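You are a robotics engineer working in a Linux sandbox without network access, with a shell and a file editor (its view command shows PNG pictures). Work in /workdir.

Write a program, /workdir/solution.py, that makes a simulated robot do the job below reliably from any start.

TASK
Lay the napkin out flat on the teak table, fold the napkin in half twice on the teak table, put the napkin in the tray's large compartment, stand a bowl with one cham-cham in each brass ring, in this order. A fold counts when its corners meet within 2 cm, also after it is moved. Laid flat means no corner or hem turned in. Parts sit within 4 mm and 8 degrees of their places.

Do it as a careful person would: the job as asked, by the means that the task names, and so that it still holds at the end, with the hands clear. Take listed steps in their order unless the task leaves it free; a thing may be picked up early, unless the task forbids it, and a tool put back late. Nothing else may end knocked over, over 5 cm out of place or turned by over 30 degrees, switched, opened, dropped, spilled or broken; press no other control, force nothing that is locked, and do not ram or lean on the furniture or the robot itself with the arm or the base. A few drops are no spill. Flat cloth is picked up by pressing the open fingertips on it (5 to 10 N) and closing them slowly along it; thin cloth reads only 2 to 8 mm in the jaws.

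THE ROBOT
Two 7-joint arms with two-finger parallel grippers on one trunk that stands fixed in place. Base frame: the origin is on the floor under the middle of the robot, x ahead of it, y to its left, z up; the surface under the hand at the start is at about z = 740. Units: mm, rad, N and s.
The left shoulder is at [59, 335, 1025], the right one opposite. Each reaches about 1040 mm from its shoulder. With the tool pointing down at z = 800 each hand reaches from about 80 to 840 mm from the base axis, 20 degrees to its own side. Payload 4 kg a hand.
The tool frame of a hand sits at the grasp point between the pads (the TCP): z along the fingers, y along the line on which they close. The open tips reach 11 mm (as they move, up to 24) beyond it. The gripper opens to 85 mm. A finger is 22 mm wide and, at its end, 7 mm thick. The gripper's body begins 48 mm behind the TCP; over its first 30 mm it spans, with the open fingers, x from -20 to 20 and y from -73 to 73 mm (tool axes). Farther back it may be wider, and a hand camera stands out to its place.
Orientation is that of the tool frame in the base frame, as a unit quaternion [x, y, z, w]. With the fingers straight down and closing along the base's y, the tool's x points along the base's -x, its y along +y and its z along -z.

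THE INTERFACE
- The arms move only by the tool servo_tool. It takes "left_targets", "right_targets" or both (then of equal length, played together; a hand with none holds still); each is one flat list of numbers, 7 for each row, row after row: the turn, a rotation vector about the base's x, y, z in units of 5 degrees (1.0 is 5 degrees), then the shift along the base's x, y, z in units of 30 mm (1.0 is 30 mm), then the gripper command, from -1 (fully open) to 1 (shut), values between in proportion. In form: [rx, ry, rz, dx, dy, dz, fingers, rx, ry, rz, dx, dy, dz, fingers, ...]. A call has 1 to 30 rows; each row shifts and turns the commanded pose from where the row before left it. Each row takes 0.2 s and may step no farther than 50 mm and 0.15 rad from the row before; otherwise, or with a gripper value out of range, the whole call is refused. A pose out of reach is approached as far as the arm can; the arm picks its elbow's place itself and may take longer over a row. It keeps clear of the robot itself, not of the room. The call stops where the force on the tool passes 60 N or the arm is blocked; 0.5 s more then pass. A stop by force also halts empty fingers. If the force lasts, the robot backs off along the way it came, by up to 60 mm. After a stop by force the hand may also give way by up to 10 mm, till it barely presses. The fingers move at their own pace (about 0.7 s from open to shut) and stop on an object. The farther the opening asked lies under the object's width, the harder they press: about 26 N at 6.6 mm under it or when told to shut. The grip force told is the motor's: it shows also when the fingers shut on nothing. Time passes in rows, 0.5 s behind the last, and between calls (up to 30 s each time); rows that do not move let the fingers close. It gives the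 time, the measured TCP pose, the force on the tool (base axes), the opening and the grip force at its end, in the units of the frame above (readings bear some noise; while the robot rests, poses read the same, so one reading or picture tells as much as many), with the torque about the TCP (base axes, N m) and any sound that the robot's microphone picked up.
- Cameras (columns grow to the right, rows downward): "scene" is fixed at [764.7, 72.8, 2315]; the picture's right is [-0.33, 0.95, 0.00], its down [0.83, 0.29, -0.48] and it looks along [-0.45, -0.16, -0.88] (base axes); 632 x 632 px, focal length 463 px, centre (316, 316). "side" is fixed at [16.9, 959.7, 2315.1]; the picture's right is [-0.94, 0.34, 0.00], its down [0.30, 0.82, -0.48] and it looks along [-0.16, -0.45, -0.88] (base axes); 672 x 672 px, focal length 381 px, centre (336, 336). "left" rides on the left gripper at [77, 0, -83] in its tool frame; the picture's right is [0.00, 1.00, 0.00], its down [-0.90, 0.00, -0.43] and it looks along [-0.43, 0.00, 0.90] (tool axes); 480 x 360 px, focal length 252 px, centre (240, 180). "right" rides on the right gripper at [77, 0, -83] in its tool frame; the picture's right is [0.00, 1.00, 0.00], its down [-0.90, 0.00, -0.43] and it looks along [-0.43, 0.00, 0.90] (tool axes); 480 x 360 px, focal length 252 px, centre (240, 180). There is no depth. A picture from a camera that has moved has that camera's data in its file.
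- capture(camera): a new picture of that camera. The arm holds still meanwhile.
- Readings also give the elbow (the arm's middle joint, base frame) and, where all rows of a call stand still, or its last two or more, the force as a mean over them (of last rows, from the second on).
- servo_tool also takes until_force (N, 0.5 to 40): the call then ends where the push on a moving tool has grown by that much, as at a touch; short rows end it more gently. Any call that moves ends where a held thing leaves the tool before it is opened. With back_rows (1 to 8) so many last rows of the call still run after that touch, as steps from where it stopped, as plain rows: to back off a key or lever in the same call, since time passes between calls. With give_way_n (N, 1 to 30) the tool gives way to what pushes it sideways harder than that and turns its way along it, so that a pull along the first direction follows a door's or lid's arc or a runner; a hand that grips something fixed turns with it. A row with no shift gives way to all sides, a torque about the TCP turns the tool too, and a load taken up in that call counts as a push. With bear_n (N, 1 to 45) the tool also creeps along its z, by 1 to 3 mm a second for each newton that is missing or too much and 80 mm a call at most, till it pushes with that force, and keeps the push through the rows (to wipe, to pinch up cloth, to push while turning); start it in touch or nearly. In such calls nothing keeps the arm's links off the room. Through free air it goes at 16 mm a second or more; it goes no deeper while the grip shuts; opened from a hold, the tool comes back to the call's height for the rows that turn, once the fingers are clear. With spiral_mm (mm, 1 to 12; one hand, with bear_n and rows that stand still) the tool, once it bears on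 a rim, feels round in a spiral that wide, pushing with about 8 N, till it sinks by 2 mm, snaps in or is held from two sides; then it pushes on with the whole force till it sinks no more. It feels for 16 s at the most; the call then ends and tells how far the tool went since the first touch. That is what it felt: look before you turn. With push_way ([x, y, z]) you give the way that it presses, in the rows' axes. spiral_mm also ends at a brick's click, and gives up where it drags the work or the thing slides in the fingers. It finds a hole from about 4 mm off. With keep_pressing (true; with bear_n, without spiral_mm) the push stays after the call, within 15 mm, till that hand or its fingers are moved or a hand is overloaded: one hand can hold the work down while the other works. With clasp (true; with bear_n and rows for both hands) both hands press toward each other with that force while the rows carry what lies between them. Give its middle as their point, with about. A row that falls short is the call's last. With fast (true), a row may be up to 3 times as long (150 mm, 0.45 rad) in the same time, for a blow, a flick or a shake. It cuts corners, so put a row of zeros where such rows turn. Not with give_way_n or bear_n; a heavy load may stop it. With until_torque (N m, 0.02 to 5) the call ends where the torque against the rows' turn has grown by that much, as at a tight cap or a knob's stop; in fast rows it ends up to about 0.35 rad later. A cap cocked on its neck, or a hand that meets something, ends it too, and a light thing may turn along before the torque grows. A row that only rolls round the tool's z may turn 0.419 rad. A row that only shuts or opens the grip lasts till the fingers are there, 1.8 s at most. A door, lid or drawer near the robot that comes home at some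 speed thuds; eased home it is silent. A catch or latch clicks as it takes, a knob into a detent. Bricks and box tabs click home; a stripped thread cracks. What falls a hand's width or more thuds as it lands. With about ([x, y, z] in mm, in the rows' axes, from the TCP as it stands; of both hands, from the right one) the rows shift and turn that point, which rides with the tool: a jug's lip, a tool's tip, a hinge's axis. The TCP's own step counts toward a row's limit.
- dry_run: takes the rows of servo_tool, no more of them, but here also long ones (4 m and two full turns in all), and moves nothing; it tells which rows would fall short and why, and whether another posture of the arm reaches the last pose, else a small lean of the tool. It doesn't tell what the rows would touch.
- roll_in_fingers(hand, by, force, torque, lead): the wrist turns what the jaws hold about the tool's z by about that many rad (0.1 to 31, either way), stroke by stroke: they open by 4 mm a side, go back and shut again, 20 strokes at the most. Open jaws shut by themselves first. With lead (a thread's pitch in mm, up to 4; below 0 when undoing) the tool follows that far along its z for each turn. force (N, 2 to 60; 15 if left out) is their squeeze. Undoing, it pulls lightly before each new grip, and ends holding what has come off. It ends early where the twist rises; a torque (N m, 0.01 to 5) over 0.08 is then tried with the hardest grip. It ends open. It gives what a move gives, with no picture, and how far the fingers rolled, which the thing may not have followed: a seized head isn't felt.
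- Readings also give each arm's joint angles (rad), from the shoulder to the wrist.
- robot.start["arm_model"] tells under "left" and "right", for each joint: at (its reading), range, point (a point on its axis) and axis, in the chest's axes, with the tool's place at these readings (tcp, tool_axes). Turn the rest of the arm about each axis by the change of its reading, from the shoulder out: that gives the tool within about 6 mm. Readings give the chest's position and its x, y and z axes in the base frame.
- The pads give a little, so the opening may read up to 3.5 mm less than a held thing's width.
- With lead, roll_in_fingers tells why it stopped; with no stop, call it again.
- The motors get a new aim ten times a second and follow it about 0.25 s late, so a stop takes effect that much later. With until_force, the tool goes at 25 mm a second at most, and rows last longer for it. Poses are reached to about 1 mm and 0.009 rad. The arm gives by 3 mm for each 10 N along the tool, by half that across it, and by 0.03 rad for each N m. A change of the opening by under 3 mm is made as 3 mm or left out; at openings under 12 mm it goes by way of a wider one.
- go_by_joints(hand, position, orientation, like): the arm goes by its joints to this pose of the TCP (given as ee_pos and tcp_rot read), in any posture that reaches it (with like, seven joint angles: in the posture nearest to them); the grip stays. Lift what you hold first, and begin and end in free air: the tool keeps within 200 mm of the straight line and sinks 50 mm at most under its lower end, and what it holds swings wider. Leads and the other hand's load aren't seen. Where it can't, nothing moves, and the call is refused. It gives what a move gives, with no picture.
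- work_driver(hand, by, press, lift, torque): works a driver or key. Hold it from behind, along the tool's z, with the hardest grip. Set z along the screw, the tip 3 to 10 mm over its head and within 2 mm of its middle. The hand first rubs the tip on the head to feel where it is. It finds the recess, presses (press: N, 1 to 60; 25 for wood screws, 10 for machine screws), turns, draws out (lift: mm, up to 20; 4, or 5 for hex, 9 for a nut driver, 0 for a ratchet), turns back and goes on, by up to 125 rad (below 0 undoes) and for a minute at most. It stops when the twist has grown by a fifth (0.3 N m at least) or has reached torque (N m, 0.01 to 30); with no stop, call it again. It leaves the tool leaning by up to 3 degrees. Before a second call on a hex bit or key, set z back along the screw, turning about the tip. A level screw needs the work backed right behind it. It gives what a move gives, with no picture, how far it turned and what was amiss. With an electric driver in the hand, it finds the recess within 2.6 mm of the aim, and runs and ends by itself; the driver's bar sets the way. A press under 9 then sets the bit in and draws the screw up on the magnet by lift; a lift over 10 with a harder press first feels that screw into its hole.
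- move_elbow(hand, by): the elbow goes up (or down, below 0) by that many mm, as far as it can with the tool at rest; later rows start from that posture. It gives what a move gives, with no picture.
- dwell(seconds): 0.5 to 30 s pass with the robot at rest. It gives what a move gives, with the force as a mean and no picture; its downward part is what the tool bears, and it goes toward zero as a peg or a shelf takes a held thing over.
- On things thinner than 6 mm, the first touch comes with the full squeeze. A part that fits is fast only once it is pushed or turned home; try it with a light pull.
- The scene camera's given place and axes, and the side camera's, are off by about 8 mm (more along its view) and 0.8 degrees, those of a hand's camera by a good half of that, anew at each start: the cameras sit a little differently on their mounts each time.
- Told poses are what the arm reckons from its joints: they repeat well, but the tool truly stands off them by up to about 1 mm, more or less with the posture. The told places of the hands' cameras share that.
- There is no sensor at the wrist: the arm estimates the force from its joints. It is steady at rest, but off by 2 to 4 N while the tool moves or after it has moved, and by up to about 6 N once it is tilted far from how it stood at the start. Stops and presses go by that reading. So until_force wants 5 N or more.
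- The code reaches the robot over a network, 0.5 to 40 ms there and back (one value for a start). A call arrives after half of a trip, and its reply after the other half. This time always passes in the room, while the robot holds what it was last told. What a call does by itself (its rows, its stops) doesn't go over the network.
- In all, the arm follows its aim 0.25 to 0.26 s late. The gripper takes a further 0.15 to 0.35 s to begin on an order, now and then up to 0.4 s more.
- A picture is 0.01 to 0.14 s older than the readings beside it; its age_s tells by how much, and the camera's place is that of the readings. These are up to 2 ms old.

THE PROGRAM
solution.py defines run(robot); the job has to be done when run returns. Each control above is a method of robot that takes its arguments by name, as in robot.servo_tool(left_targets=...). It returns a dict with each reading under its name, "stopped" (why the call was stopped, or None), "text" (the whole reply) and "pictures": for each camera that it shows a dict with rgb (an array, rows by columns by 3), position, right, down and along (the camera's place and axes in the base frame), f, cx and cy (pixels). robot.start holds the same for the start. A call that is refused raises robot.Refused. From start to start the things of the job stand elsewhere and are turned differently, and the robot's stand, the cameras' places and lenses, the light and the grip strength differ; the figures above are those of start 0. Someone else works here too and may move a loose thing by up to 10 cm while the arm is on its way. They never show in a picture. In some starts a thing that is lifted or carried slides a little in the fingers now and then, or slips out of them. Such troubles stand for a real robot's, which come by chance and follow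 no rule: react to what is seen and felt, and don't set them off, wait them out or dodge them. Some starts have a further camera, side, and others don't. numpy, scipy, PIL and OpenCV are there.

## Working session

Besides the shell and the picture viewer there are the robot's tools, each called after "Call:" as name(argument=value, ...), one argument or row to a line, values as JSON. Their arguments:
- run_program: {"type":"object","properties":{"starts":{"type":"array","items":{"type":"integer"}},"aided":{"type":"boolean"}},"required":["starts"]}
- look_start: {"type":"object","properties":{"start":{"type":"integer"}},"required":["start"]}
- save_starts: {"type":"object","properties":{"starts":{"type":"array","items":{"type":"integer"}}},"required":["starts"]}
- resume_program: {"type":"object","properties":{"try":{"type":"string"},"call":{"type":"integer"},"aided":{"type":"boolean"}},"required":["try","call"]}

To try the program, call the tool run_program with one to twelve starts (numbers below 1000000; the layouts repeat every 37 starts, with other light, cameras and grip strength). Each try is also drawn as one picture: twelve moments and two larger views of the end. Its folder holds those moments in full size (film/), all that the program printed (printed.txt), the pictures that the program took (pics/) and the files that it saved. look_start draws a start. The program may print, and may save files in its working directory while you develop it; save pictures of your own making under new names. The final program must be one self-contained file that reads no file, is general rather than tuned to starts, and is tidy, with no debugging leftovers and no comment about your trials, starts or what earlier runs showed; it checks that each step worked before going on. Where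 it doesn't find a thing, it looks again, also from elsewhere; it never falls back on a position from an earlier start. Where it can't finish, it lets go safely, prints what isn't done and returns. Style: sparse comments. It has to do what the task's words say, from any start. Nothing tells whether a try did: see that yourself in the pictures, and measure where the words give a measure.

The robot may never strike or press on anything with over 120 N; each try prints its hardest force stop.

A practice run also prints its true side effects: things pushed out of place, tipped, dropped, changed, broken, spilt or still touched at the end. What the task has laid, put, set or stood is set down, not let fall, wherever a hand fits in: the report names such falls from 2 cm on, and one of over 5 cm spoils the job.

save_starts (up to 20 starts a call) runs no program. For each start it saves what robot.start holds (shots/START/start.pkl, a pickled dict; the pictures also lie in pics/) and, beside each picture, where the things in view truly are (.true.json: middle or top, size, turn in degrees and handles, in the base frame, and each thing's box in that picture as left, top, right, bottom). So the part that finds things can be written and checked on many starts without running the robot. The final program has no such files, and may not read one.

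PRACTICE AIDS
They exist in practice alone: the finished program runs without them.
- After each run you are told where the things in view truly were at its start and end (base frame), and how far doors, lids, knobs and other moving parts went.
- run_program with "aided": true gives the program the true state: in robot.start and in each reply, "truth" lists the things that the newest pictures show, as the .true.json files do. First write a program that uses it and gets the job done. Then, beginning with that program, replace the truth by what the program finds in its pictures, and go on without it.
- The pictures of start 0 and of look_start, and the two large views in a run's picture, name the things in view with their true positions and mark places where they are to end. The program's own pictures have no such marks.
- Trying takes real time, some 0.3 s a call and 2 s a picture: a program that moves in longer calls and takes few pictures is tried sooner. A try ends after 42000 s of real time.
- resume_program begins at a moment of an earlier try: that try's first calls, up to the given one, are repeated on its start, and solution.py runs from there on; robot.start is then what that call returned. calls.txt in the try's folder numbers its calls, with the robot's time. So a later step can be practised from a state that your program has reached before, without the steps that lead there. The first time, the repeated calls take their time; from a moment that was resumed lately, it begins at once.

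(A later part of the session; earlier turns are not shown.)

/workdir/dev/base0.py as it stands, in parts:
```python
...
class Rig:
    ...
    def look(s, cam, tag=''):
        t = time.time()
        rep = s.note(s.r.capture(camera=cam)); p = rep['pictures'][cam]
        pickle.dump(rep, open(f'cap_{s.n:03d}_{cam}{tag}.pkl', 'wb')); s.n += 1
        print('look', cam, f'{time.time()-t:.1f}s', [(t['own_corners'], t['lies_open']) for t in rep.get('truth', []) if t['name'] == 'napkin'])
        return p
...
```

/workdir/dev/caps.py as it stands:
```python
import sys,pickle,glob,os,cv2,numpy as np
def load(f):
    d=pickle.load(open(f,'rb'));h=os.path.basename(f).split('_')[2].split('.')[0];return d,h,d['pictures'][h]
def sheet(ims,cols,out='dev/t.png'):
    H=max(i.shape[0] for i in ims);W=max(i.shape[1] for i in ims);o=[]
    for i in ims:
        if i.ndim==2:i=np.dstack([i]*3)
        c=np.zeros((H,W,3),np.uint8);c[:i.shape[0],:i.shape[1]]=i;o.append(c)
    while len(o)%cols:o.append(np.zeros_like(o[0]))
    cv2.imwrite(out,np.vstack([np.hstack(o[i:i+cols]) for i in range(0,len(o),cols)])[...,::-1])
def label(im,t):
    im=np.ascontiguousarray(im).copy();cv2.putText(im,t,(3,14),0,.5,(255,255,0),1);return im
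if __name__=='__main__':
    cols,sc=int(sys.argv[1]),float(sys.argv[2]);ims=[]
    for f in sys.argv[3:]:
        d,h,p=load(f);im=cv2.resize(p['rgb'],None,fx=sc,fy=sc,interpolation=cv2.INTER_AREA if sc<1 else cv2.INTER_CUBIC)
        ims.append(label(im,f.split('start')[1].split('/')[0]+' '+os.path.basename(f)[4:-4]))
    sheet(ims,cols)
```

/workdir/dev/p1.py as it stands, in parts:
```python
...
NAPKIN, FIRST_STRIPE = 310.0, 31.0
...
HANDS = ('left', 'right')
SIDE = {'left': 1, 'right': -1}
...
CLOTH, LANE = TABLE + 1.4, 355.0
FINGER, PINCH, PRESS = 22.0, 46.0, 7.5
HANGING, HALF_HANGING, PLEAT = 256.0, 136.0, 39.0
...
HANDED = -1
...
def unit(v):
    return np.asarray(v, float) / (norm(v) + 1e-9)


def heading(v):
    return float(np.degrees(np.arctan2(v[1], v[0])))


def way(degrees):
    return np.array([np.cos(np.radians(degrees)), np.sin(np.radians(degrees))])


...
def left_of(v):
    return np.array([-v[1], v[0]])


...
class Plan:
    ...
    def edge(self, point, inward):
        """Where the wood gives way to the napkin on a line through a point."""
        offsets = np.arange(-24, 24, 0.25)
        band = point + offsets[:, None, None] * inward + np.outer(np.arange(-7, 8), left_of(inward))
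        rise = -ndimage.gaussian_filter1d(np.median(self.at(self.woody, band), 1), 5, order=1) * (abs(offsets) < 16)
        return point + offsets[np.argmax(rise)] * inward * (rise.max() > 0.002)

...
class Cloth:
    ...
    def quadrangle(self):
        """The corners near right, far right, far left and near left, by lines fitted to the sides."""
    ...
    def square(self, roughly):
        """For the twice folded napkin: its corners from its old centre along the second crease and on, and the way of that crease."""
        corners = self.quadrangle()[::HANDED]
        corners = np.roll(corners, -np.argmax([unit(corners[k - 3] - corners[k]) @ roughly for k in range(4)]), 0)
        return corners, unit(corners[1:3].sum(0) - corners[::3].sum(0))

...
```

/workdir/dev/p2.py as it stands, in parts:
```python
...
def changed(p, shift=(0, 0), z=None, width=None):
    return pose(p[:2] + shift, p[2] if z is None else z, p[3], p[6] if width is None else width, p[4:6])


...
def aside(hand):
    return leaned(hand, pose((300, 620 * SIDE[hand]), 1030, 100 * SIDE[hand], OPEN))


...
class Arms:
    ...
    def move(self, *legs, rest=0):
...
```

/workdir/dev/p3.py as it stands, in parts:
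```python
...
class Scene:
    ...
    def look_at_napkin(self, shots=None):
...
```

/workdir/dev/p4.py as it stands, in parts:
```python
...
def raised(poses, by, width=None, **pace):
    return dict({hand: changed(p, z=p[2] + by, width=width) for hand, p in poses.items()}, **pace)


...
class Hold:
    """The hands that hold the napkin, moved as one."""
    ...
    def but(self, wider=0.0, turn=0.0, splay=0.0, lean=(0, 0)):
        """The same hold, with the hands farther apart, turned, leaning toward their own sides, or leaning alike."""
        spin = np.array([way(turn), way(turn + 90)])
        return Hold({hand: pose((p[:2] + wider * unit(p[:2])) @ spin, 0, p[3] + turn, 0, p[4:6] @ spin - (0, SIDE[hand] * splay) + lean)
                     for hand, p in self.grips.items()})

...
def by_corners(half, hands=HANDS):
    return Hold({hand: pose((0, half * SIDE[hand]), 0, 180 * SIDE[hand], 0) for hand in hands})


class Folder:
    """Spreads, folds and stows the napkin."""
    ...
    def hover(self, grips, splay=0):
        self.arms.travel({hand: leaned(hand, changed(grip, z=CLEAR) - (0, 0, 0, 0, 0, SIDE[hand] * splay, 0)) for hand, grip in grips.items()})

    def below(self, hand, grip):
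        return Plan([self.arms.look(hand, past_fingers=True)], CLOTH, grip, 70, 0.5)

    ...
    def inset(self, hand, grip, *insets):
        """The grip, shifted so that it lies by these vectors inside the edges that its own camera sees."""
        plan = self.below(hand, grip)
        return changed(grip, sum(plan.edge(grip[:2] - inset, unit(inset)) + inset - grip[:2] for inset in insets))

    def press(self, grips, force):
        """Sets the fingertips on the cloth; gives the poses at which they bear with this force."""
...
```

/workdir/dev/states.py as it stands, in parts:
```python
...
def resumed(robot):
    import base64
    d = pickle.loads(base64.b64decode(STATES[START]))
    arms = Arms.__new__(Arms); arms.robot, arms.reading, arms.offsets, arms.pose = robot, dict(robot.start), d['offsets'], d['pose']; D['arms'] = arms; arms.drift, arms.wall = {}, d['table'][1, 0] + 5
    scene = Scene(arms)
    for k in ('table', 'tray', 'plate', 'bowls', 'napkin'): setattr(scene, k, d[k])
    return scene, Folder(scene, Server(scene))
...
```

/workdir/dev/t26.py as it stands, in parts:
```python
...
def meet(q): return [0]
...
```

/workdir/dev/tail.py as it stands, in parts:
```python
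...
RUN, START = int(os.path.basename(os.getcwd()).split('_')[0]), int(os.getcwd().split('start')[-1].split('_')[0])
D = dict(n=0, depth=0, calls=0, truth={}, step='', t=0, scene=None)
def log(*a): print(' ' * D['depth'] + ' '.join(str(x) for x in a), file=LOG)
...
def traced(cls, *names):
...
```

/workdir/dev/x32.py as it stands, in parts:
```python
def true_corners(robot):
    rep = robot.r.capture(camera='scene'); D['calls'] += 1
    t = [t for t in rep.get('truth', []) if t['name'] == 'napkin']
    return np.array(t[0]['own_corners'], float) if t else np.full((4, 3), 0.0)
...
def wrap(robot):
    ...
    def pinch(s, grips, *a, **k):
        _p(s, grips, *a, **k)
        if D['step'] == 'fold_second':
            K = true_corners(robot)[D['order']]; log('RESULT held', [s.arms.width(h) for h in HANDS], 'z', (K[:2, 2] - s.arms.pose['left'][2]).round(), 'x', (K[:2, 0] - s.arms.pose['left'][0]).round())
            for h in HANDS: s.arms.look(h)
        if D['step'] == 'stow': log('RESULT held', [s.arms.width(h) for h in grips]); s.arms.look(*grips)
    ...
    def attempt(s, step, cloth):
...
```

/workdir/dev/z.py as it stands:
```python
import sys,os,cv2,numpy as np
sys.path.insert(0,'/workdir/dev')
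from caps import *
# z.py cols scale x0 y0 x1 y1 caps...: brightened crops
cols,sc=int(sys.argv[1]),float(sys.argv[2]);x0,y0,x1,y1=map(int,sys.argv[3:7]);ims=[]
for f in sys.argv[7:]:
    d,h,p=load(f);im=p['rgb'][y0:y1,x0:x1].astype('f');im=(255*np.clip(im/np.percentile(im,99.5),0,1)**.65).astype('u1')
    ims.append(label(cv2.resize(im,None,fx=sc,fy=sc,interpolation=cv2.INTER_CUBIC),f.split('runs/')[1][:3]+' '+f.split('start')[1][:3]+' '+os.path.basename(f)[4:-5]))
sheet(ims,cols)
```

View /workdir/dev/t.png

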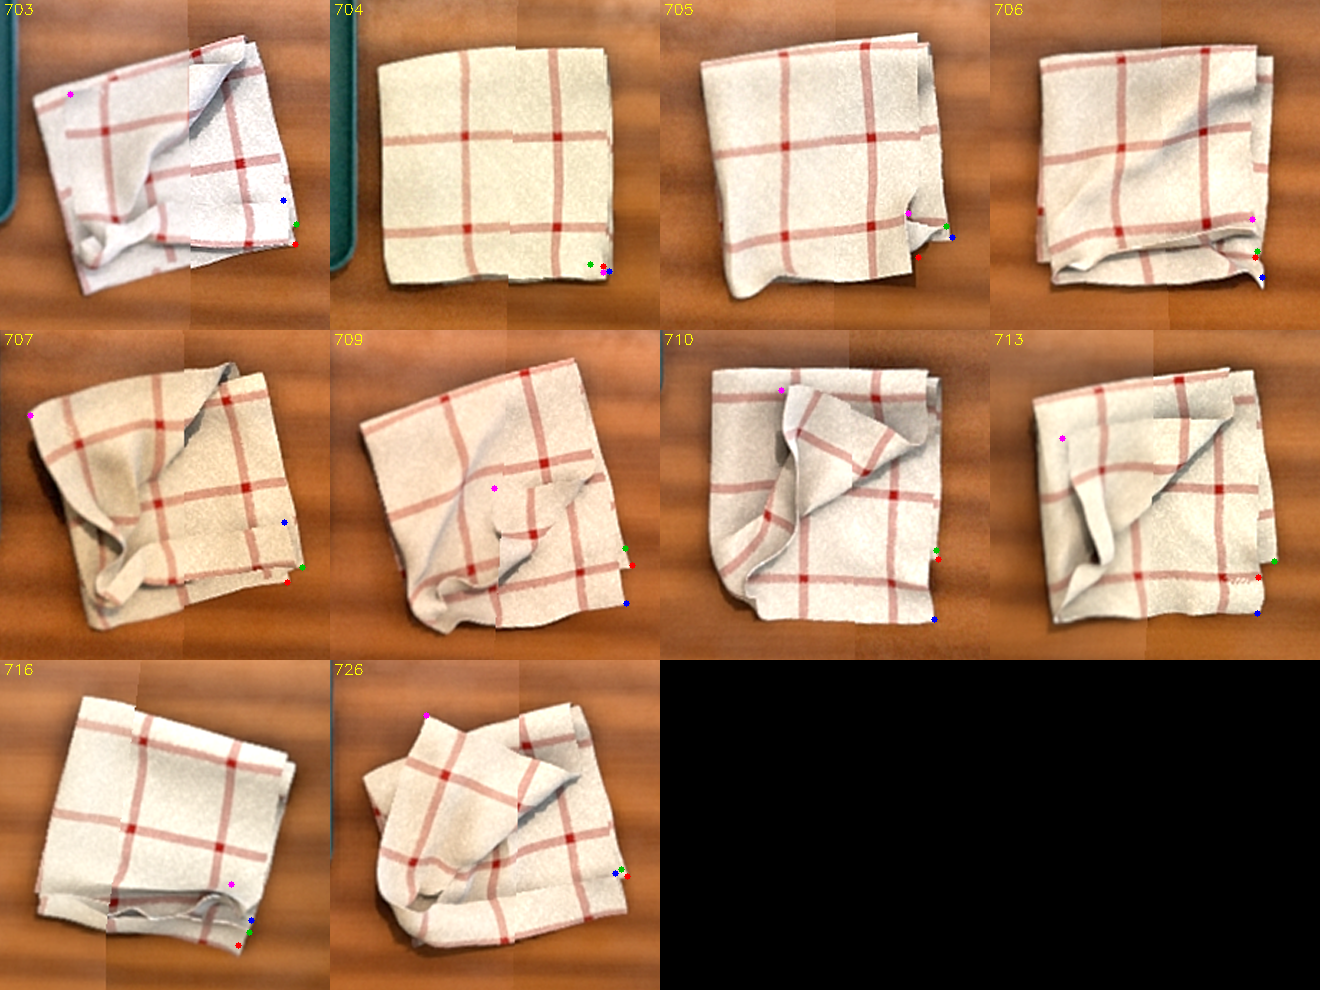

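```bash
cd /workdir; cat dev/mk.sh dev/emb.py; head -c 1500 dev/states.py; echo; ls runs/085_*/state_*fold_second*; sed -n 1,135p dev/p3.py
```

```text
#!/bin/bash
cd /workdir; cat dev/p1.py dev/p2.py dev/p3.py dev/p4.py dev/tail.py "$@" > solution.py; python3 -m py_compile solution.py && wc -l solution.py
# usage: emb.py state.pkl... -> dev/states.py  (states as literals, keyed by (start, call))
import sys,pickle,base64,re
out={}
for f in sys.argv[1:]:
    s=int(f.split('start')[1].split('/')[0]);out[s]=base64.b64encode(open(f,'rb').read()).decode()
open('/workdir/dev/states.py','w').write('STATES = '+repr(out)+'''
def resumed(robot):
    import base64
    d = pickle.loads(base64.b64decode(STATES[START]))
    arms = Arms.__new__(Arms); arms.robot, arms.reading, arms.offsets, arms.pose = robot, dict(robot.start), d['offsets'], d['pose']; D['arms'] = arms; arms.drift, arms.wall = {}, d['table'][1, 0] + 5
    scene = Scene(arms)
    for k in ('table', 'tray', 'plate', 'bowls', 'napkin'): setattr(scene, k, d[k])
    return scene, Folder(scene, Server(scene))
def side_pose(hand, at, direction, distance=300, lean=60):
    d = way(direction); p = pose((0, 0), 0, nearest([direction + 180 + k * 360 for k in (-1, 0, 1)], 180 * SIDE[hand]), OPEN, lean * d)
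    tcp, turn = tool_frame(p)
    p[:3] = at - turn.apply(CAMERA_AT + distance * np.array([-0.174, 0, 0.985])) - tcp
    return p
''')
STATES = {697: 'gASVTAMAAAAAAAB9lCiMB29mZnNldHOUfZQojARsZWZ0lIwWbnVtcHkuX2NvcmUubXVsdGlhcnJheZSMDF9yZWNvbnN0cnVjdJSTlIwFbnVtcHmUjAduZGFycmF5lJOUSwCFlEMBYpSHlFKUKEsBSwOFlGgHjAVkdHlwZZSTlIwCZjiUiYiHlFKUKEsDjAE8lE5OTkr/////Sv////9LAHSUYolDGE7IA7iS/A3ANA/ghTmA9j8Yw0/jFLQjwJR0lGJoBIwGc2NhbGFylJOUaBNDCGtc20wLgYA/lIaUUpSGlIwFcmlnaHSUaAZoCUsAhZRoC4eUUpQoSwFLA4WUaBOJQxjP5WKoNTENQChpy/Go3vC/WACTPoaOEMCUdJRiaBloE0MItJrIVeXIWD+UhpRSlIaUdYwEcG9zZZR9lChoA2gGaAlLAIWUaAuHlFKUKEsBSweFlGgTiUM4AAAAAABwgEAk12qFywJVQHEZL7iLbo5AAAAAAACAVkAJc9m/rw/GvAAAAAAAACTAAAAAAABAVUCUdJRiaB5oBmgJSwCFlGgLh5RSlChLAUsHhZRoE4lDOAAAAAAAcIBAkmu1wmUhbMBxGS+4i26OQAAAAAAAgFbACXPZv68PxrwAAAAAAAAkQAAAAAAAQFVAlHSUYnWMBXRhYmxllGgGaAlLAIWUaAuHlFKUKEsBSwJLAoaUaBOJQyAAAAAAAAB1QAAAAAAAXIDAAAAAAACgjEAAAAAAAPh6QJR0lGKMBHRyYXmUaAZoCUsAhZRoC4eUUpQoSwFLAksChpRoE4lDIAAAAAAAAHhAAAAAAAAgfMAAAAAAAISFQAAAAAAAwG7AlHSUYowFcGxhdGWUaAZoCUsAhZRoC4eUUpQoSwFLAoWUaBOJQxAAAAAAACyDQAAAAAAAgHBAlHSUYowFYm93bHOUXZQoaAZoCUsAhZRoC4eUUpQoSwFLAoWUaBOJQxAAAAAAAJB7QAAAAAAA0GFAlHSUYmgGaAlLAIWUaAuHlFKUKEsBSwKFlGgTiUMQAAAAAAC4ekAAAAAAADhwQJR0lGJljAZuYXBraW6UaAZoCUsAhZRoC4eUUpQoSwFLAoWUaBOJQxDuZafQ+aSAQJG3N2ltd1PAlHSUYnUu'}
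def resumed(robot):
    import base64
    d = pickle.loads(base64.b64decode(STATES[START]))
    arms = Arms.__new__(Arms); arms.robot, arms.reading, arms.offsets, arms.pose = robot, dict(robot.start), d['offsets'], d['pose']; D['arms'] = arms; arms.drift, arms.wall = {}, d['table'][1, 0] + 5
    scene = Scene(arms)
    for k in ('table', '
runs/085_start703/state_54_fold_second.pkl
runs/085_start704/state_71_fold_second.pkl
runs/085_start705/state_51_fold_second.pkl
runs/085_start706/state_57_fold_second.pkl
runs/085_start707/state_52_fold_second.pkl
runs/085_start709/state_72_fold_second.pkl
runs/085_start710/state_67_fold_second.pkl
runs/085_start713/state_65_fold_second.pkl
runs/085_start716/state_50_fold_second.pkl
runs/085_start726/state_53_fold_second.pkl


# ---------------------------------------------------------------- the table

class Scene:
    """What was last seen on the teak table."""

    def __init__(self, arms):
        self.arms = arms
        self.table = self.tray = self.plate = self.napkin = None
        self.bowls, self.shots, self.serving = [], [], False

    def look_pair(self, centre, spread, distance):
        self.arms.travel({hand: view(hand, np.array([centre[0], centre[1] + spread * side, TABLE]), distance, 90 * side)
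                          for hand, side in SIDE.items()})
        return [self.arms.look(hand) for hand in HANDS]

    def look_at(self, hand, at, distance, yaw=None):
        """A plan of the level of this point, from a camera above it."""
        if yaw is None:
            yaw = nearest(yaws(hand, at, self.arms.pose[hand][3], 10), self.arms.pose[hand][3])
        self.arms.travel({hand: view(hand, at, distance, yaw)})
        return Plan([self.arms.look(hand)], at[2], at, 0.5 * distance, distance / 300)

    def look_wide(self, centre):
        self.shots += self.look_pair((np.clip(centre[0] - 60, 450, 640), np.clip(centre[1], -280, 330)), 300, 500)

    def find_top(self):
        """Looks down from above the table's middle, as far as that is known, until the middle stays where it is."""
        first = [Shot(self.arms.robot.start['pictures'][hand], self.arms.offsets[hand]) for hand in HANDS]
        aim = None
        for blind in ((600, 0), (600, -250), (600, 300), (450, 0)):
            self.table = find_table(Plan(self.shots + first, TABLE, (600, 0), (500, 900), 4))
            centre = blind if self.table is None else self.table.mean(0)
            if aim is not None and norm(np.subtract(centre, aim)) < 90:
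                return
            aim = centre
            self.look_wide(aim)
        if self.table is None:
            raise Trouble('the teak table cannot be found')

    def survey(self):
        self.shots = []
        for shift in ((0, 0), (-120, 50), (120, -50)):
            if self.table is None:
                self.find_top()
            else:
                self.look_wide(self.table.mean(0) + shift)
            self.arms.wall = self.table[1, 0] + 5
            near = self.table.mean(0) - (70, 0) + shift if self.napkin is None or any(shift) else self.napkin
            self.shots += self.look_pair(near, 95, 340)
            missing = self.take_stock()
            if not missing:
                return
        raise Trouble(f'{missing} cannot be found')

    def take_stock(self):
        """Finds the things in the survey's shots; tells what is missing."""
        area = self.table.mean(0), (self.table[1] - self.table[0]) / 2 + 30, 1.5
        plan = Plan(self.shots, TRAY_RIM, *area)
        tray, plates = find_tray(plan, inside(self.table, plan.xy, 20)), find_dishes(plan, PLATE_RADIUS, inside(self.table, plan.xy, 30))
        if tray is None or not plates:
            return 'the tray' if plates else 'the plate'
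        self.tray, self.plate = tray, plates[0]
        plan = Plan(self.shots, TABLE + BOWL_HEIGHT, *area)
        bowls = find_dishes(plan, BOWL_RADIUS, inside(self.table, plan.xy, 15) & ~plan.within(self.plate, 90))
        bowls = [bowl for bowl in bowls if self.serving or not inside(tray, bowl)]
        if len(bowls) < 2:
            return 'a bowl'
        self.bowls = bowls[:2]
        plan = Plan(self.shots, CLOTH, *area)
        try:
            self.napkin = Cloth(plan, self.off_dishes(plan)).centre
        except Trouble:
            return 'the napkin'

    def dishes(self):
        return [(self.plate, PLATE_RADIUS)] + [(bowl, BOWL_RADIUS) for bowl in self.bowls]

    def off_dishes(self, plan):
        return np.all([inside(self.table, plan.xy, -20)] + [~plan.within(c, radius + 6) for c, radius in self.dishes()], 0)

    def disturbed(self, shots, cloth):
        """Whether a dish or the tray shows where there was none."""
        for z, radius, known in ((PLATE_RIM, PLATE_RADIUS, [self.plate]), (TABLE + BOWL_HEIGHT, BOWL_RADIUS, self.bowls)):
            plan = Plan(shots, z, self.napkin, 300, 1.5)
            allowed = inside(self.table, plan.xy, 20) & ~inside(self.tray, plan.xy) & (cloth.plan.at(cloth.mask, plan.xy) < 0.5)
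            found = find_dishes(plan, radius, allowed & (radius == PLATE_RADIUS or ~plan.within(self.plate, 90)))
            if any(norm(nearest(known, centre) - centre) > 25 for centre in found):
                return True
        return (plan.teal & inside(self.table, plan.xy) & ~inside(self.tray, plan.xy, -25)).sum() * plan.scale ** 2 > 1500

    def look_at_napkin(self, shots=None):
        for distance in (340, 340, 440, 520, 340):
            if distance > 500:
                self.survey()
            shots = shots or self.look_pair(self.napkin, 0.28 * distance, distance)
            with contextlib.suppress(Trouble):
                plan = Plan(shots, CLOTH, self.napkin, 260, 1.0)
                cloth = Cloth(plan, self.off_dishes(plan))
                self.napkin = cloth.centre
                if cloth.whole:
                    if self.disturbed(shots, cloth):
                        self.survey()
                    return cloth
            shots = None
        raise Trouble('the napkin cannot be seen whole')

    def floor(self, xy):
        if inside(self.tray, xy):
            return TRAY_FLOOR
        return PLATE_FLOOR if norm(xy - self.plate) < PLATE_RADIUS - 10 else TABLE

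    def free(self, xy, margin):
        """Whether a place is this far from the table's edges, the dishes and the tray's walls."""
        low, high = self.tray
        compartment = np.array([(high[0] - TRAY_SIZE[1], low[1]), high])
        return (inside(self.table, xy, margin) and all(norm(xy - centre) > radius + margin for centre, radius in self.dishes())
                and (not inside(self.tray, xy, -margin) or inside(compartment, xy, margin + 6)))

    def free_spot(self, bowl, hands, near, leftmost=-np.inf):
        """The free place nearest to a point where these hands can stand and take this bowl."""
        spots = np.mgrid[tuple(slice(low + 65, high - 65, 10) for low, high in self.table.T)].reshape(2, -1).T
        good = ~inside(self.tray, spots, -70) & (spots[:, 1] > leftmost)
        others = [dish for dish in self.dishes() if norm(dish[0] - bowl) > 30]
        for centre, radius in others + ([] if inside(self.tray, self.napkin) else [(self.napkin, 130)]):
            good &= np.linalg.norm(spots - centre, axis=1) > radius + BOWL_RADIUS + 25
        for hand in hands:
            good &= abs(np.linalg.norm(spots - SHOULDER[hand][:2], axis=1) - 485) < 205
        if not good.any():
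            raise Trouble('there is no free place for a bowl')
        return nearest(spots[good], near)


def inside(box, xy, margin=0):
```

```bash
cd /workdir
python3 dev/emb.py runs/085_*/state_*fold_second.pkl
cat > dev/x34.py <<'E'
def say(what, hands=('left',)):
    K = true_corners(D['robot'])[D['order']]
    log('STAGE', what, 'x', (K[:, 0] - K[2, 0]).round(), 'y', (K[:, 1] - K[2, 1]).round(), 'z', (K[:, 2] - 740).round(), 'C', K[2].round(), 'w', [D['arms'].width(h) for h in HANDS])
    for h in hands: D['arms'].look(h)
def fold_second(self, cloth):
    arms = self.arms
    near_right, far_right, far_left, near_left = cloth.quadrangle()
    along = unit(far_left - near_left)
    insets = {'left': (-24 * left_of(along), 20.5 * along), 'right': (26 * left_of(along), 20.5 * along)}
    grips = {hand: self.grip(hand, corner + sum(insets[hand]), heading(along) + 270 * SIDE[hand], 38, 9 * unit(insets[hand][0]))
             for hand, corner in zip(HANDS, (near_left, near_right))}
    self.hover(grips)
    grips = {hand: self.inset(hand, grip, *insets[hand]) for hand, grip in grips.items()}
    say('before', ())
    p = self.press({'left': grips['left']}, PRESS)['left']
    arms.move({'left': changed(p, 19 * along, width=0), 'rows': 6}, rest=2)
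    arms.move({'left': changed(p, 24 * along, z=p[2] + 9, width=0), 'step': 6}, rest=1)
    say('first pinch')
    arms.move({'left': changed(p, 24 * along, z=p[2] + 9, width=24), 'rows': 2}, {}, {}, {'left': changed(p, 24 * along, z=p[2] + 45, width=24)})
    self.hover(grips)
    say('tent', ())
    plan = self.below('left', grips['left'])
    shift = plan.edge(grips['left'][:2] - 14 * along, along) + 20.5 * along - grips['left'][:2]
    log('STAGE shift', shift)
    grips['left'] = changed(grips['left'], shift)
    hold, reach = Hold(grips), NAPKIN + 3 - 2 * PLEAT - shift @ along / 2
    end = hold.centre + (19 + reach) * along
    arc = [hold.at(end - left * reach * along, height, step=step) for left, height, step in (
        (0.91, 50, 18), (0.74, 86, 18), (0.5, 104, 18), (0.28, 88, 18), (0.11, 52, 18), (0.03, 22, 12), (0, 8, 8))]
    self.pinch(grips, dict.fromkeys(HANDS, along))
    self.crease, self.scene.napkin = left_of(along), cloth.centre + NAPKIN / 4 * along
    arms.move(*arc, rest=1)
    say('placed', HANDS)
    hold = hold.but(lean=5 * along)
    at = lambda ahead, height, width, step: hold.at(end + ahead * along, height, width, step)
    arms.move(dict(at(4, 13, 24, 8), rows=2), {}, {}, at(4, 15, 24, 8), rest=1)
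    say('open', HANDS)
    arms.move(at(50, 15, 24, 8), at(50, 50, 24, 20), at(-35, 50, 0, 30), rest=1)
    say('toppled', HANDS)
    arms.move(at(-35, 6, 0, 14), {}, at(50, 5, 0, 8), at(56, 50, 0, 25), rest=1)
    say('peeled', HANDS)
Folder.fold_second = fold_second
def stow(self, cloth, off=-8):
    arms = self.arms
    corners = cloth.square(self.crease)[0]
    crease = unit(corners[1] - corners[0])
    across = HANDED * left_of(crease)
    inner, width, lean = 20, 32, 0
    spot, end = corners[:2].mean(0) + off * crease + (inner - width / 2) * across, self.compartment + (off * HANDED, -76)
    hand = 'right'
    grip = self.grip(hand, spot, heading(across) - 90 + 180 * SIDE[hand], width) + (0, 0, 0.5, 0, *(lean * across), 0)
    anchor = self.grip('left', corners[2:].mean(0) - 25 * across + 22 * crease, heading(across), 70, -12 * across)
    self.hover({hand: grip, 'left': anchor})
    grip = self.inset(hand, grip, (inner - width / 2) * across)
    pressed = self.press({'left': anchor}, 8)
    self.pinch({hand: grip}, {hand: across})
    arms.move(raised(pressed, 60))
    arms.move({'left': aside('left')})
    say('stow held', ())
    hold, self.scene.napkin, self.crease = by_corners(0, [hand]), self.compartment, HANDED * way(0)
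    arms.move(hold.at((end[0], self.scene.tray[1, 1]), 42, step=12), hold.at(end + (0, 40), 36, step=16), hold.at(end, 14, step=10))
    say('stow end', ('right',))
    arms.move(dict(hold.at(end, 14, 24), rows=2), {}, {}, hold.at(end - (0, 8), 22, 24, step=8),
              hold.at(end - (0, 22), 28, 24, step=8), hold.at(end - (0, 22), 70, 24))
Folder.stow = stow
traced(Folder, 'fold_second', 'stow')
def trial(robot):
    D['robot'] = robot
    wrap(robot); scene, f = resumed(robot); cloth = scene.look_at_napkin()
    K = np.array(D['truth']['napkin'][0]['own_corners'], float); q = cloth.quadrangle()
    o = ORDERS[START]; D['order'] = o
    cloth = f.attempt(f.fold_second, cloth)
    if max(meet(true_corners(robot))) > 60: return
    cloth = f.attempt(f.align, cloth)
    cloth = f.attempt(f.stow, cloth)
E
python3 - <<'E'
import glob,re
o={}
for f in glob.glob('runs/085_*/log.txt'):
    m=re.findall(r'ORDER (\[.*\])',open(f).read())
    if m:o[int(f.split('start')[1][:3])]=eval(m[-1])
open('dev/states.py','a').write('ORDERS = %r\n'%o);print(o)
E
dev/mk.sh dev/states.py dev/x32.py dev/x34.py
```

```text
{726: [3, 2, 1, 0], 716: [3, 2, 1, 0], 706: [3, 2, 1, 0], 709: [3, 2, 1, 0], 705: [0, 3, 2, 1], 704: [0, 3, 2, 1], 713: [3, 2, 1, 0], 707: [3, 2, 1, 0], 724: [0, 3, 2, 1], 725: [0, 3, 2, 1], 710: [3, 2, 1, 0], 703: [3, 2, 1, 0]}
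1696 solution.py
```

Call:
resume_program(
  try="085_start703",
  call=54,
  aided=true,
)

```text
start 703: the program ran to its end; ended at 153 s after 50 calls; force stops 0; side effects: none; picture: runs/086_start703/film.png
truly, at the start (base frame, mm): napkin middle [503.0, -54.0, 763.0], its own corners [[580.0, -128.0, 741.0], [569.0, -22.0, 741.0], [517.0, 51.0, 741.0], [397.0, -135.0, 741.0]], 28% lying open; teak table top [633.0, -42.0, 740.0], turned 90.0 degrees; tray's large compartment top [584.0, -350.0, 744.0], turned 90.0 degrees; steel katori bowl middle [538.0, 360.0, 754.0], turned -87.0 degrees; coconut cham-cham middle [681.0, 274.0, 755.0], turned 168.0 degrees; steel katori bowl middle [400.0, 164.0, 754.0], turned -166.0 degrees; coconut cham-cham middle [670.0, 220.0, 755.0], turned 168.0 degrees; sweets plate middle [675.0, 247.0, 748.0], turned 78.0 degrees; teal tray middle [533.0, -350.0, 749.0], turned -90.0 degrees; large brass crown middle [555.0, 555.0, 747.0], turned -90.0 degrees; chrome bezel middle [665.0, 522.0, 743.0], turned -90.0 degrees
truly, at the end (base frame, mm): napkin middle [629.0, -138.0, 744.0], its own corners [[698.0, -53.0, 741.0], [684.0, -51.0, 742.0], [684.0, -47.0, 753.0], [589.0, -173.0, 755.0]], 26% lying open; teak table top [633.0, -42.0, 740.0], turned 90.0 degrees; tray's large compartment top [584.0, -350.0, 744.0], turned 90.0 degrees; steel katori bowl middle [538.0, 360.0, 754.0], turned -87.0 degrees; coconut cham-cham middle [681.0, 274.0, 755.0], turned 168.0 degrees; steel katori bowl middle [400.0, 164.0, 754.0], turned -166.0 degrees; coconut cham-cham middle [670.0, 220.0, 755.0], turned 168.0 degrees; teal tray middle [533.0, -350.0, 749.0], turned -90.0 degrees; sweets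 plate middle [675.0, 247.0, 748.0], turned 78.0 degrees
```

```bash
cd /workdir; grep -E "STAGE|RESULT|TROUBLE|Error" runs/086_*/log.txt | cut -c1-200
```

```text
 STAGE before x [-301. -312.    0.   14.] y [-7. -3.  0. -4.] z [1. 2. 3. 1.] C [682. -54. 743.] w [36.9, 37.2]
 STAGE first pinch x [-287. -270.    0.   14.] y [-8. -3.  0. -4.] z [11.  6.  3.  1.] C [682. -54. 743.] w [2.4, 37.2]
 STAGE tent x [-293. -292.    0.   14.] y [-5. -1.  0. -4.] z [1. 3. 3. 1.] C [682. -54. 743.] w [38.4, 37.2]
 STAGE shift [15.5  0.2]
 RESULT held [2.1, 2.4] z [-16.   3.] x [-36.  -1.]
 STAGE placed x [-133.  -29.    0.   14.] y [-96.   3.   0.  -4.] z [26. 14.  3.  1.] C [680. -57. 743.] w [2.1, 2.4]
 STAGE open x [-133.  -15.    0.   14.] y [-98.   6.   0.  -4.] z [24. 14.  2.  1.] C [680. -56. 742.] w [24.0, 24.3]
 STAGE toppled x [-133.   -6.    0.   14.] y [-100.    4.    0.   -4.] z [22. 16.  2.  1.] C [680. -56. 742.] w [0.0, 0.0]
 STAGE peeled x [-95.   0.   0.  14.] y [-122.    4.    0.   -2.] z [15. 13.  2.  1.] C [684. -51. 742.] w [0.0, 0.0]
RESULT second short 0 rect [163. 166.] max 163 u [-104.    2.   -2.   -7.] v [-116.    0.   -0.   13.] z [15. 13.  2.  1.] head 101
```

```bash
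cd /workdir; ls runs/086_*/cap*; python3 dev/z.py 3 1.6 100 120 380 360 $(ls runs/086_*/cap_*left_{inset,fold_second}.pkl | sort | head -9); grep -A12 "first pinch" runs/086_*/log.txt | cut -c1-180 | head -30
```

```text
runs/086_start703/cap_000_left_look_at_napkin.pkl
runs/086_start703/cap_001_right_look_at_napkin.pkl
runs/086_start703/cap_002_left_inset.pkl
runs/086_start703/cap_003_right_inset.pkl
runs/086_start703/cap_004_left_fold_second.pkl
runs/086_start703/cap_005_left_fold_second.pkl
runs/086_start703/cap_006_left_fold_second.pkl
runs/086_start703/cap_007_right_fold_second.pkl
runs/086_start703/cap_008_left_fold_second.pkl
runs/086_start703/cap_009_right_fold_second.pkl
runs/086_start703/cap_010_left_fold_second.pkl
runs/086_start703/cap_011_right_fold_second.pkl
runs/086_start703/cap_012_left_fold_second.pkl
runs/086_start703/cap_013_right_fold_second.pkl
runs/086_start703/cap_014_left_fold_second.pkl
runs/086_start703/cap_015_right_fold_second.pkl
runs/086_start703/cap_016_left_look_at_napkin.pkl
runs/086_start703/cap_017_right_look_at_napkin.pkl
 STAGE first pinch x [-287. -270.    0.   14.] y [-8. -3.  0. -4.] z [11.  6.  3.  1.] C [682. -54. 743.] w [2.4, 37.2]
 #13 cap_004_left_fold_second.pkl
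 #14 servo 117.5 l [413.4 -75.3 808.9] F[0.7 0.2 0. ] w24.3/0.1  
 #15 servo 118.5 l [413.8 -75.2 864.6] F[ 0.9 -0.1  0.1] w24.3/0.2 r [ 395.1 -187.9  862.5] F[-1.8 -2.2 -0.1] w37.2/0.0  
 #16 servo 119.9 l [390.1 -76.  862.5] F[0.6 0.7 0.5] w38.4/0.0 r [ 395.6 -177.2  862.6] F[-2.8  0.5  0.1] w37.2/0.1  
 STAGE tent x [-293. -292.    0.   14.] y [-5. -1.  0. -4.] z [1. 3. 3. 1.] C [682. -54. 743.] w [38.4, 37.2]
 #18 cap_005_left_fold_second.pkl
 STAGE shift [15.5  0.2]
 > pinch {'left': array([405.3, -79.3, 743.1, 270.9,   0.1,  -9. ,  38. ]), 'right': array([ 395.8, -173.8,  743.1, -269.1,   -0.1,    9. ,   38. ])} {'left': array([1., 0.]), 'rig
  #19 servo 121.3 l [404.9 -75.6 790.7] F[ 0.5  0.  -1. ] w38.4/0.0 r [ 396.2 -177.5  791. ] F[-1.5 -0.9 -0.9] w37.2/0.1  
  #20 servo 122.9 l [404.6 -76.  764.7] F[0.4 1.  1.1] w38.4/0.5 r [ 396.1 -177.4  764.7] F[-0.8 -0.8  3.5] w37.2/0.2  
  #21 servo 125.0 l [423.5 -77.3 766.4] F[-1.8 -0.1  4.2] w2.7/4.5 r [ 414.8 -176.7  766.3] F[-4.3 -0.1  7.9] w5.1/7.0  
  #22 servo 126.1 l [423.5 -77.3 766.4] F[-1.8 -0.1  4.3] w2.7/5.0 r [ 414.8 -176.7  766.3] F[-4.3 -0.1  8. ] w5.1/6.8  
```

View /workdir/dev/t.png

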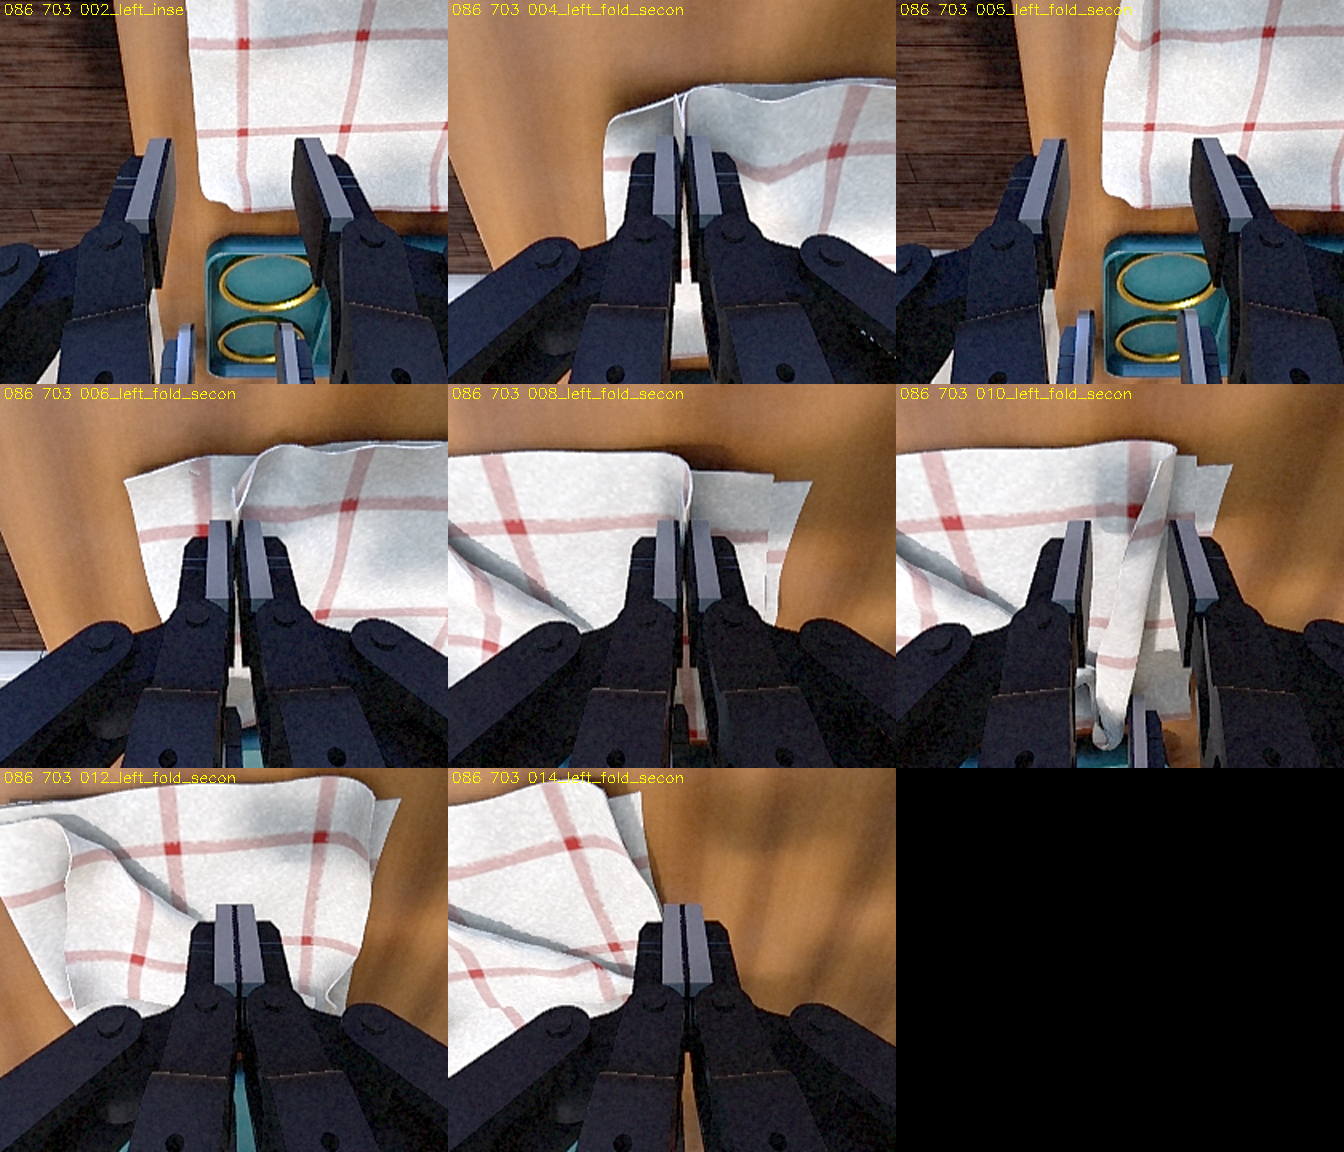

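```bash
cd /workdir; cat > dev/x35.py <<'E'
def probe(f, what, spot, along, width, force, still, lean=0):
    arms = f.arms
    grip = f.grip('left', spot, heading(along) + 270, width, -lean * left_of(along))
    f.hover({'left': grip})
    p = f.press({'left': grip}, force)['left']
    q = changed(p, still * width / 2 * along, width=0)
    arms.move({'left': q, 'rows': int(width / 6.5) + 1}, rest=3)
    with contextlib.suppress(Trouble): arms.move({'left': changed(q, z=CLOTH + 6), 'step': 5}, rest=1)
    arms.move({'left': changed(q, z=CLOTH + 35), 'step': 9}, rest=1)
    say(what)
    arms.move({'left': changed(q, z=CLOTH + 5), 'step': 9}, {'left': changed(q, z=CLOTH + 5, width=40), 'rows': 2}, {}, {}, {'left': changed(q, z=CLOTH + 60, width=40)})
def trial(robot):
    D['robot'] = robot
    scene, f = resumed(robot); cloth = scene.look_at_napkin(); D['order'] = ORDERS[START]
    near_right, far_right, far_left, near_left = cloth.quadrangle()
    along = unit(far_left - near_left); side = -left_of(along)
    say('before', ())
    probe(f, 'near W76 7N', near_left + 24 * side + 42 * along, along, 76, 7.5, 1)
    probe(f, 'far W38 20N', far_left + 24 * side - 38 * along, along, 38, 20, -1)
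    probe(f, 'mid W60 7N', (near_left + far_left) / 2 + 24 * side, along, 60, 7.5, 0)
E
dev/mk.sh dev/states.py dev/x32.py dev/x34.py dev/x35.py
```

```text
1716 solution.py
```

Call:
resume_program(
  try="085_start703",
  call=54,
  aided=true,
)

```text
start 703: the program ran to its end; ended at 154 s after 33 calls; force stops 0; side effects: none; picture: runs/087_start703/film.png
truly, at the start (base frame, mm): napkin middle [503.0, -54.0, 763.0], its own corners [[580.0, -128.0, 741.0], [569.0, -22.0, 741.0], [517.0, 51.0, 741.0], [397.0, -135.0, 741.0]], 28% lying open; teak table top [633.0, -42.0, 740.0], turned 90.0 degrees; tray's large compartment top [584.0, -350.0, 744.0], turned 90.0 degrees; steel katori bowl middle [538.0, 360.0, 754.0], turned -87.0 degrees; coconut cham-cham middle [681.0, 274.0, 755.0], turned 168.0 degrees; steel katori bowl middle [400.0, 164.0, 754.0], turned -166.0 degrees; coconut cham-cham middle [670.0, 220.0, 755.0], turned 168.0 degrees; sweets plate middle [675.0, 247.0, 748.0], turned 78.0 degrees; teal tray middle [533.0, -350.0, 749.0], turned -90.0 degrees; large brass crown middle [555.0, 555.0, 747.0], turned -90.0 degrees; chrome bezel middle [665.0, 522.0, 743.0], turned -90.0 degrees
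truly, at the end (base frame, mm): napkin middle [530.0, -107.0, 745.0], its own corners [[654.0, -29.0, 741.0], [637.0, -31.0, 747.0], [411.0, -27.0, 741.0], [447.0, -58.0, 741.0]], 43% lying open; teak table top [633.0, -42.0, 740.0], turned 90.0 degrees; tray's large compartment top [584.0, -350.0, 744.0], turned 90.0 degrees; steel katori bowl middle [538.0, 360.0, 754.0], turned -87.0 degrees; coconut cham-cham middle [681.0, 274.0, 755.0], turned 168.0 degrees; steel katori bowl middle [400.0, 164.0, 754.0], turned -166.0 degrees; coconut cham-cham middle [670.0, 220.0, 755.0], turned 168.0 degrees; teal tray middle [533.0, -350.0, 749.0], turned -90.0 degrees; sweets plate middle [675.0, 247.0, 748.0], turned 78.0 degrees
```

```bash
cd /workdir; grep -E "STAGE|RESULT|TROUBLE|Error" runs/087_*/log.txt | cut -c1-200; python3 dev/z.py 3 1.5 100 120 380 360 $(ls runs/087_*/cap_*left_.pkl | sort)
```

```text
STAGE before x [-301. -312.    0.   14.] y [-7. -3.  0. -4.] z [1. 2. 3. 1.] C [682. -54. 743.] w [84.9, 85.2]
STAGE near W76 7N x [-223. -221.    0.   14.] y [-26. -17.   0.  -3.] z [24. 30.  3.  1.] C [670. -43. 743.] w [2.7, 85.2]
STAGE far W38 20N x [-210. -223.    0.   19.] y [-12.   6.   0.  10.] z [ 1.  1. 47.  1.] C [643. -51. 787.] w [2.1, 85.2]
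STAGE mid W60 7N x [-181. -218.    0.   21.] y [-27.   3.   0.   2.] z [1. 1. 7. 1.] C [628. -30. 747.] w [2.7, 85.2]
```

View /workdir/dev/t.png

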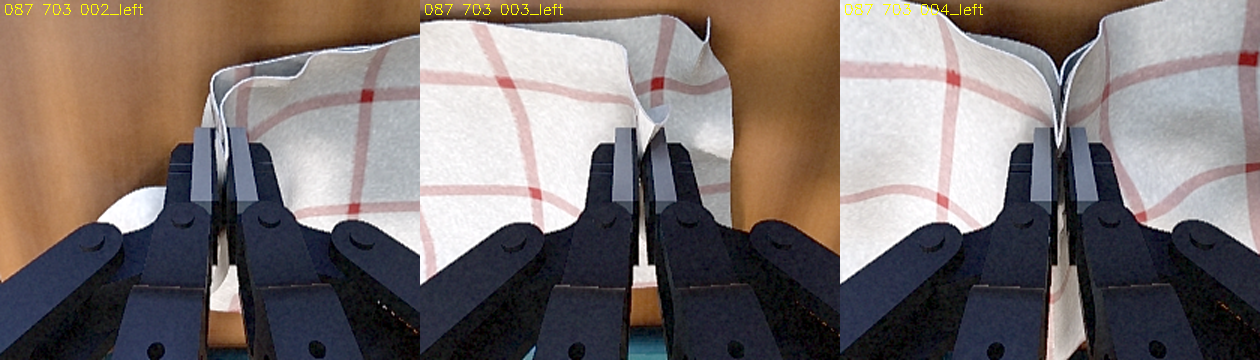

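```bash
cd /workdir
cat > dev/x36.py <<'E'
W2 = 76
def fold_second(self, cloth):
    arms = self.arms
    near_right, far_right, far_left, near_left = cloth.quadrangle()
    along = unit(far_left - near_left)
    insets = {'left': (-20 * left_of(along), (W2 / 2 + 2) * along), 'right': (24 * left_of(along), (W2 / 2 + 2) * along)}
    grips = {hand: self.grip(hand, corner + sum(insets[hand]), heading(along) + 270 * SIDE[hand], W2, 4 * unit(insets[hand][0]))
             for hand, corner in zip(HANDS, (near_left, near_right))}
    self.hover(grips)
    grips = {hand: self.inset(hand, grip, *insets[hand]) for hand, grip in grips.items()}
    say('before', ())
    hold, reach = Hold(grips), NAPKIN + 3 - 2 * (W2 + 2)
    end = hold.centre + (W2 / 2 + reach) * along
    arc = [hold.at(end - left * reach * along, height * reach, step=step) for left, height, step in (
        (0.91, 0.22, 14), (0.74, 0.38, 14), (0.5, 0.46, 14), (0.28, 0.39, 14), (0.11, 0.24, 14), (0.03, 0.12, 10), (0, 8 / reach, 8))]
    self.pinch(grips, dict.fromkeys(HANDS, along))
    self.crease, self.scene.napkin = left_of(along), cloth.centre + NAPKIN / 4 * along
    arms.move(*arc, rest=1)
    say('placed', HANDS)
    hold = hold.but(lean=5 * along)
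    at = lambda ahead, height, width, step: hold.at(end + ahead * along, height, width, step)
    arms.move(dict(at(4, 13, 24, 8), rows=2), {}, {}, at(4, 15, 24, 8), rest=1)
    say('open', HANDS)
    arms.move(at(W2 + 10, 15, 24, 8), at(W2 + 10, 60, 24, 20), at(-35, 60, 0, 30), rest=1)
    say('toppled', HANDS)
    arms.move(at(-35, 6, 0, 14), {}, at(W2 + 12, 5, 0, 8), at(W2 + 18, 50, 0, 25), rest=1)
    say('peeled', HANDS)
Folder.fold_second = fold_second
traced(Folder, 'fold_second')
E
dev/mk.sh dev/states.py dev/x32.py dev/x34.py dev/x36.py
```

```text
1725 solution.py
```

Call:
resume_program(
  try="085_start703",
  call=54,
  aided=true,
)

```text
start 703: the program ran to its end; ended at 203 s after 72 calls; force stops 0; side effects: none; picture: runs/088_start703/film.png
truly, at the start (base frame, mm): napkin middle [503.0, -54.0, 763.0], its own corners [[580.0, -128.0, 741.0], [569.0, -22.0, 741.0], [517.0, 51.0, 741.0], [397.0, -135.0, 741.0]], 28% lying open; teak table top [633.0, -42.0, 740.0], turned 90.0 degrees; tray's large compartment top [584.0, -350.0, 744.0], turned 90.0 degrees; steel katori bowl middle [538.0, 360.0, 754.0], turned -87.0 degrees; coconut cham-cham middle [681.0, 274.0, 755.0], turned 168.0 degrees; steel katori bowl middle [400.0, 164.0, 754.0], turned -166.0 degrees; coconut cham-cham middle [670.0, 220.0, 755.0], turned 168.0 degrees; sweets plate middle [675.0, 247.0, 748.0], turned 78.0 degrees; teal tray middle [533.0, -350.0, 749.0], turned -90.0 degrees; large brass crown middle [555.0, 555.0, 747.0], turned -90.0 degrees; chrome bezel middle [665.0, 522.0, 743.0], turned -90.0 degrees
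truly, at the end (base frame, mm): napkin middle [577.0, -367.0, 748.0], its own corners [[499.0, -303.0, 745.0], [496.0, -315.0, 746.0], [494.0, -297.0, 745.0], [509.0, -302.0, 748.0]], 25% lying open; teak table top [633.0, -42.0, 740.0], turned 90.0 degrees; tray's large compartment top [584.0, -350.0, 744.0], turned 90.0 degrees; steel katori bowl middle [538.0, 360.0, 754.0], turned -87.0 degrees; coconut cham-cham middle [681.0, 274.0, 755.0], turned 168.0 degrees; steel katori bowl middle [400.0, 164.0, 754.0], turned -166.0 degrees; coconut cham-cham middle [670.0, 220.0, 755.0], turned 168.0 degrees; teal tray middle [533.0, -350.0, 749.0], turned -90.0 degrees
```

```bash
cd /workdir; grep -E "STAGE|RESULT|TROUBLE|Error" runs/088_*/log.txt | cut -c1-200; python3 dev/z.py 4 1.0 80 60 400 360 $(ls runs/088_*/cap_*fold_second.pkl | sort | tail -8)
```

```text
 STAGE before x [-301. -312.    0.   14.] y [-7. -3.  0. -4.] z [1. 2. 3. 1.] C [682. -54. 743.] w [75.3, 75.9]
 RESULT held [3.3, 2.7] z [14. -1.] x [-1. -1.]
 STAGE placed x [-63. -63.   0.  15.] y [-22. -10.   0.  -2.] z [23.  9.  2.  1.] C [667. -44. 742.] w [3.3, 3.3]
 STAGE open x [-66. -65.   0.  15.] y [-26. -13.   0.  -3.] z [14.  4.  3.  1.] C [668. -44. 743.] w [24.0, 24.0]
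 STAGE toppled x [-6. 18.  0. 15.] y [-19.  -1.   0.  -3.] z [13.  1.  2.  1.] C [668. -44. 742.] w [0.0, 0.0]
 STAGE peeled x [30. 29.  0. 15.] y [-15.   5.   0.  -3.] z [2. 1. 1. 1.] C [668. -43. 741.] w [0.0, 0.0]
RESULT second short 22 rect [166. 168.] max 34 u [-19.   1.  -1.  -6.] v [ 13.  15. -15.  -0.] z [2. 1. 1. 1.] head 97
RESULT align short 12 rect [167. 172.] max 29 u [-14.   0.  -0.  -6.] v [  9.  15. -15.  -0.] z [4. 1. 2. 1.] head 177
 RESULT held [2.1]
 STAGE stow held x [15.  2.  0.  7.] y [18. 29.  0. 13.] z [3. 1. 1. 1.] C [511. -70. 741.] w [83.1, 2.1]
 STAGE stow end x [13. -1.  0.  3.] y [13. 19.  0. 12.] z [10.  5.  6.  5.] C [ 496. -315.  746.] w [83.1, 2.1]
RESULT stow short 13 rect [160. 165.] max 18 u [-14.   0.  -0.  -4.] v [ 3.  9. -9.  3.] z [8. 5. 6. 5.] head -174
```

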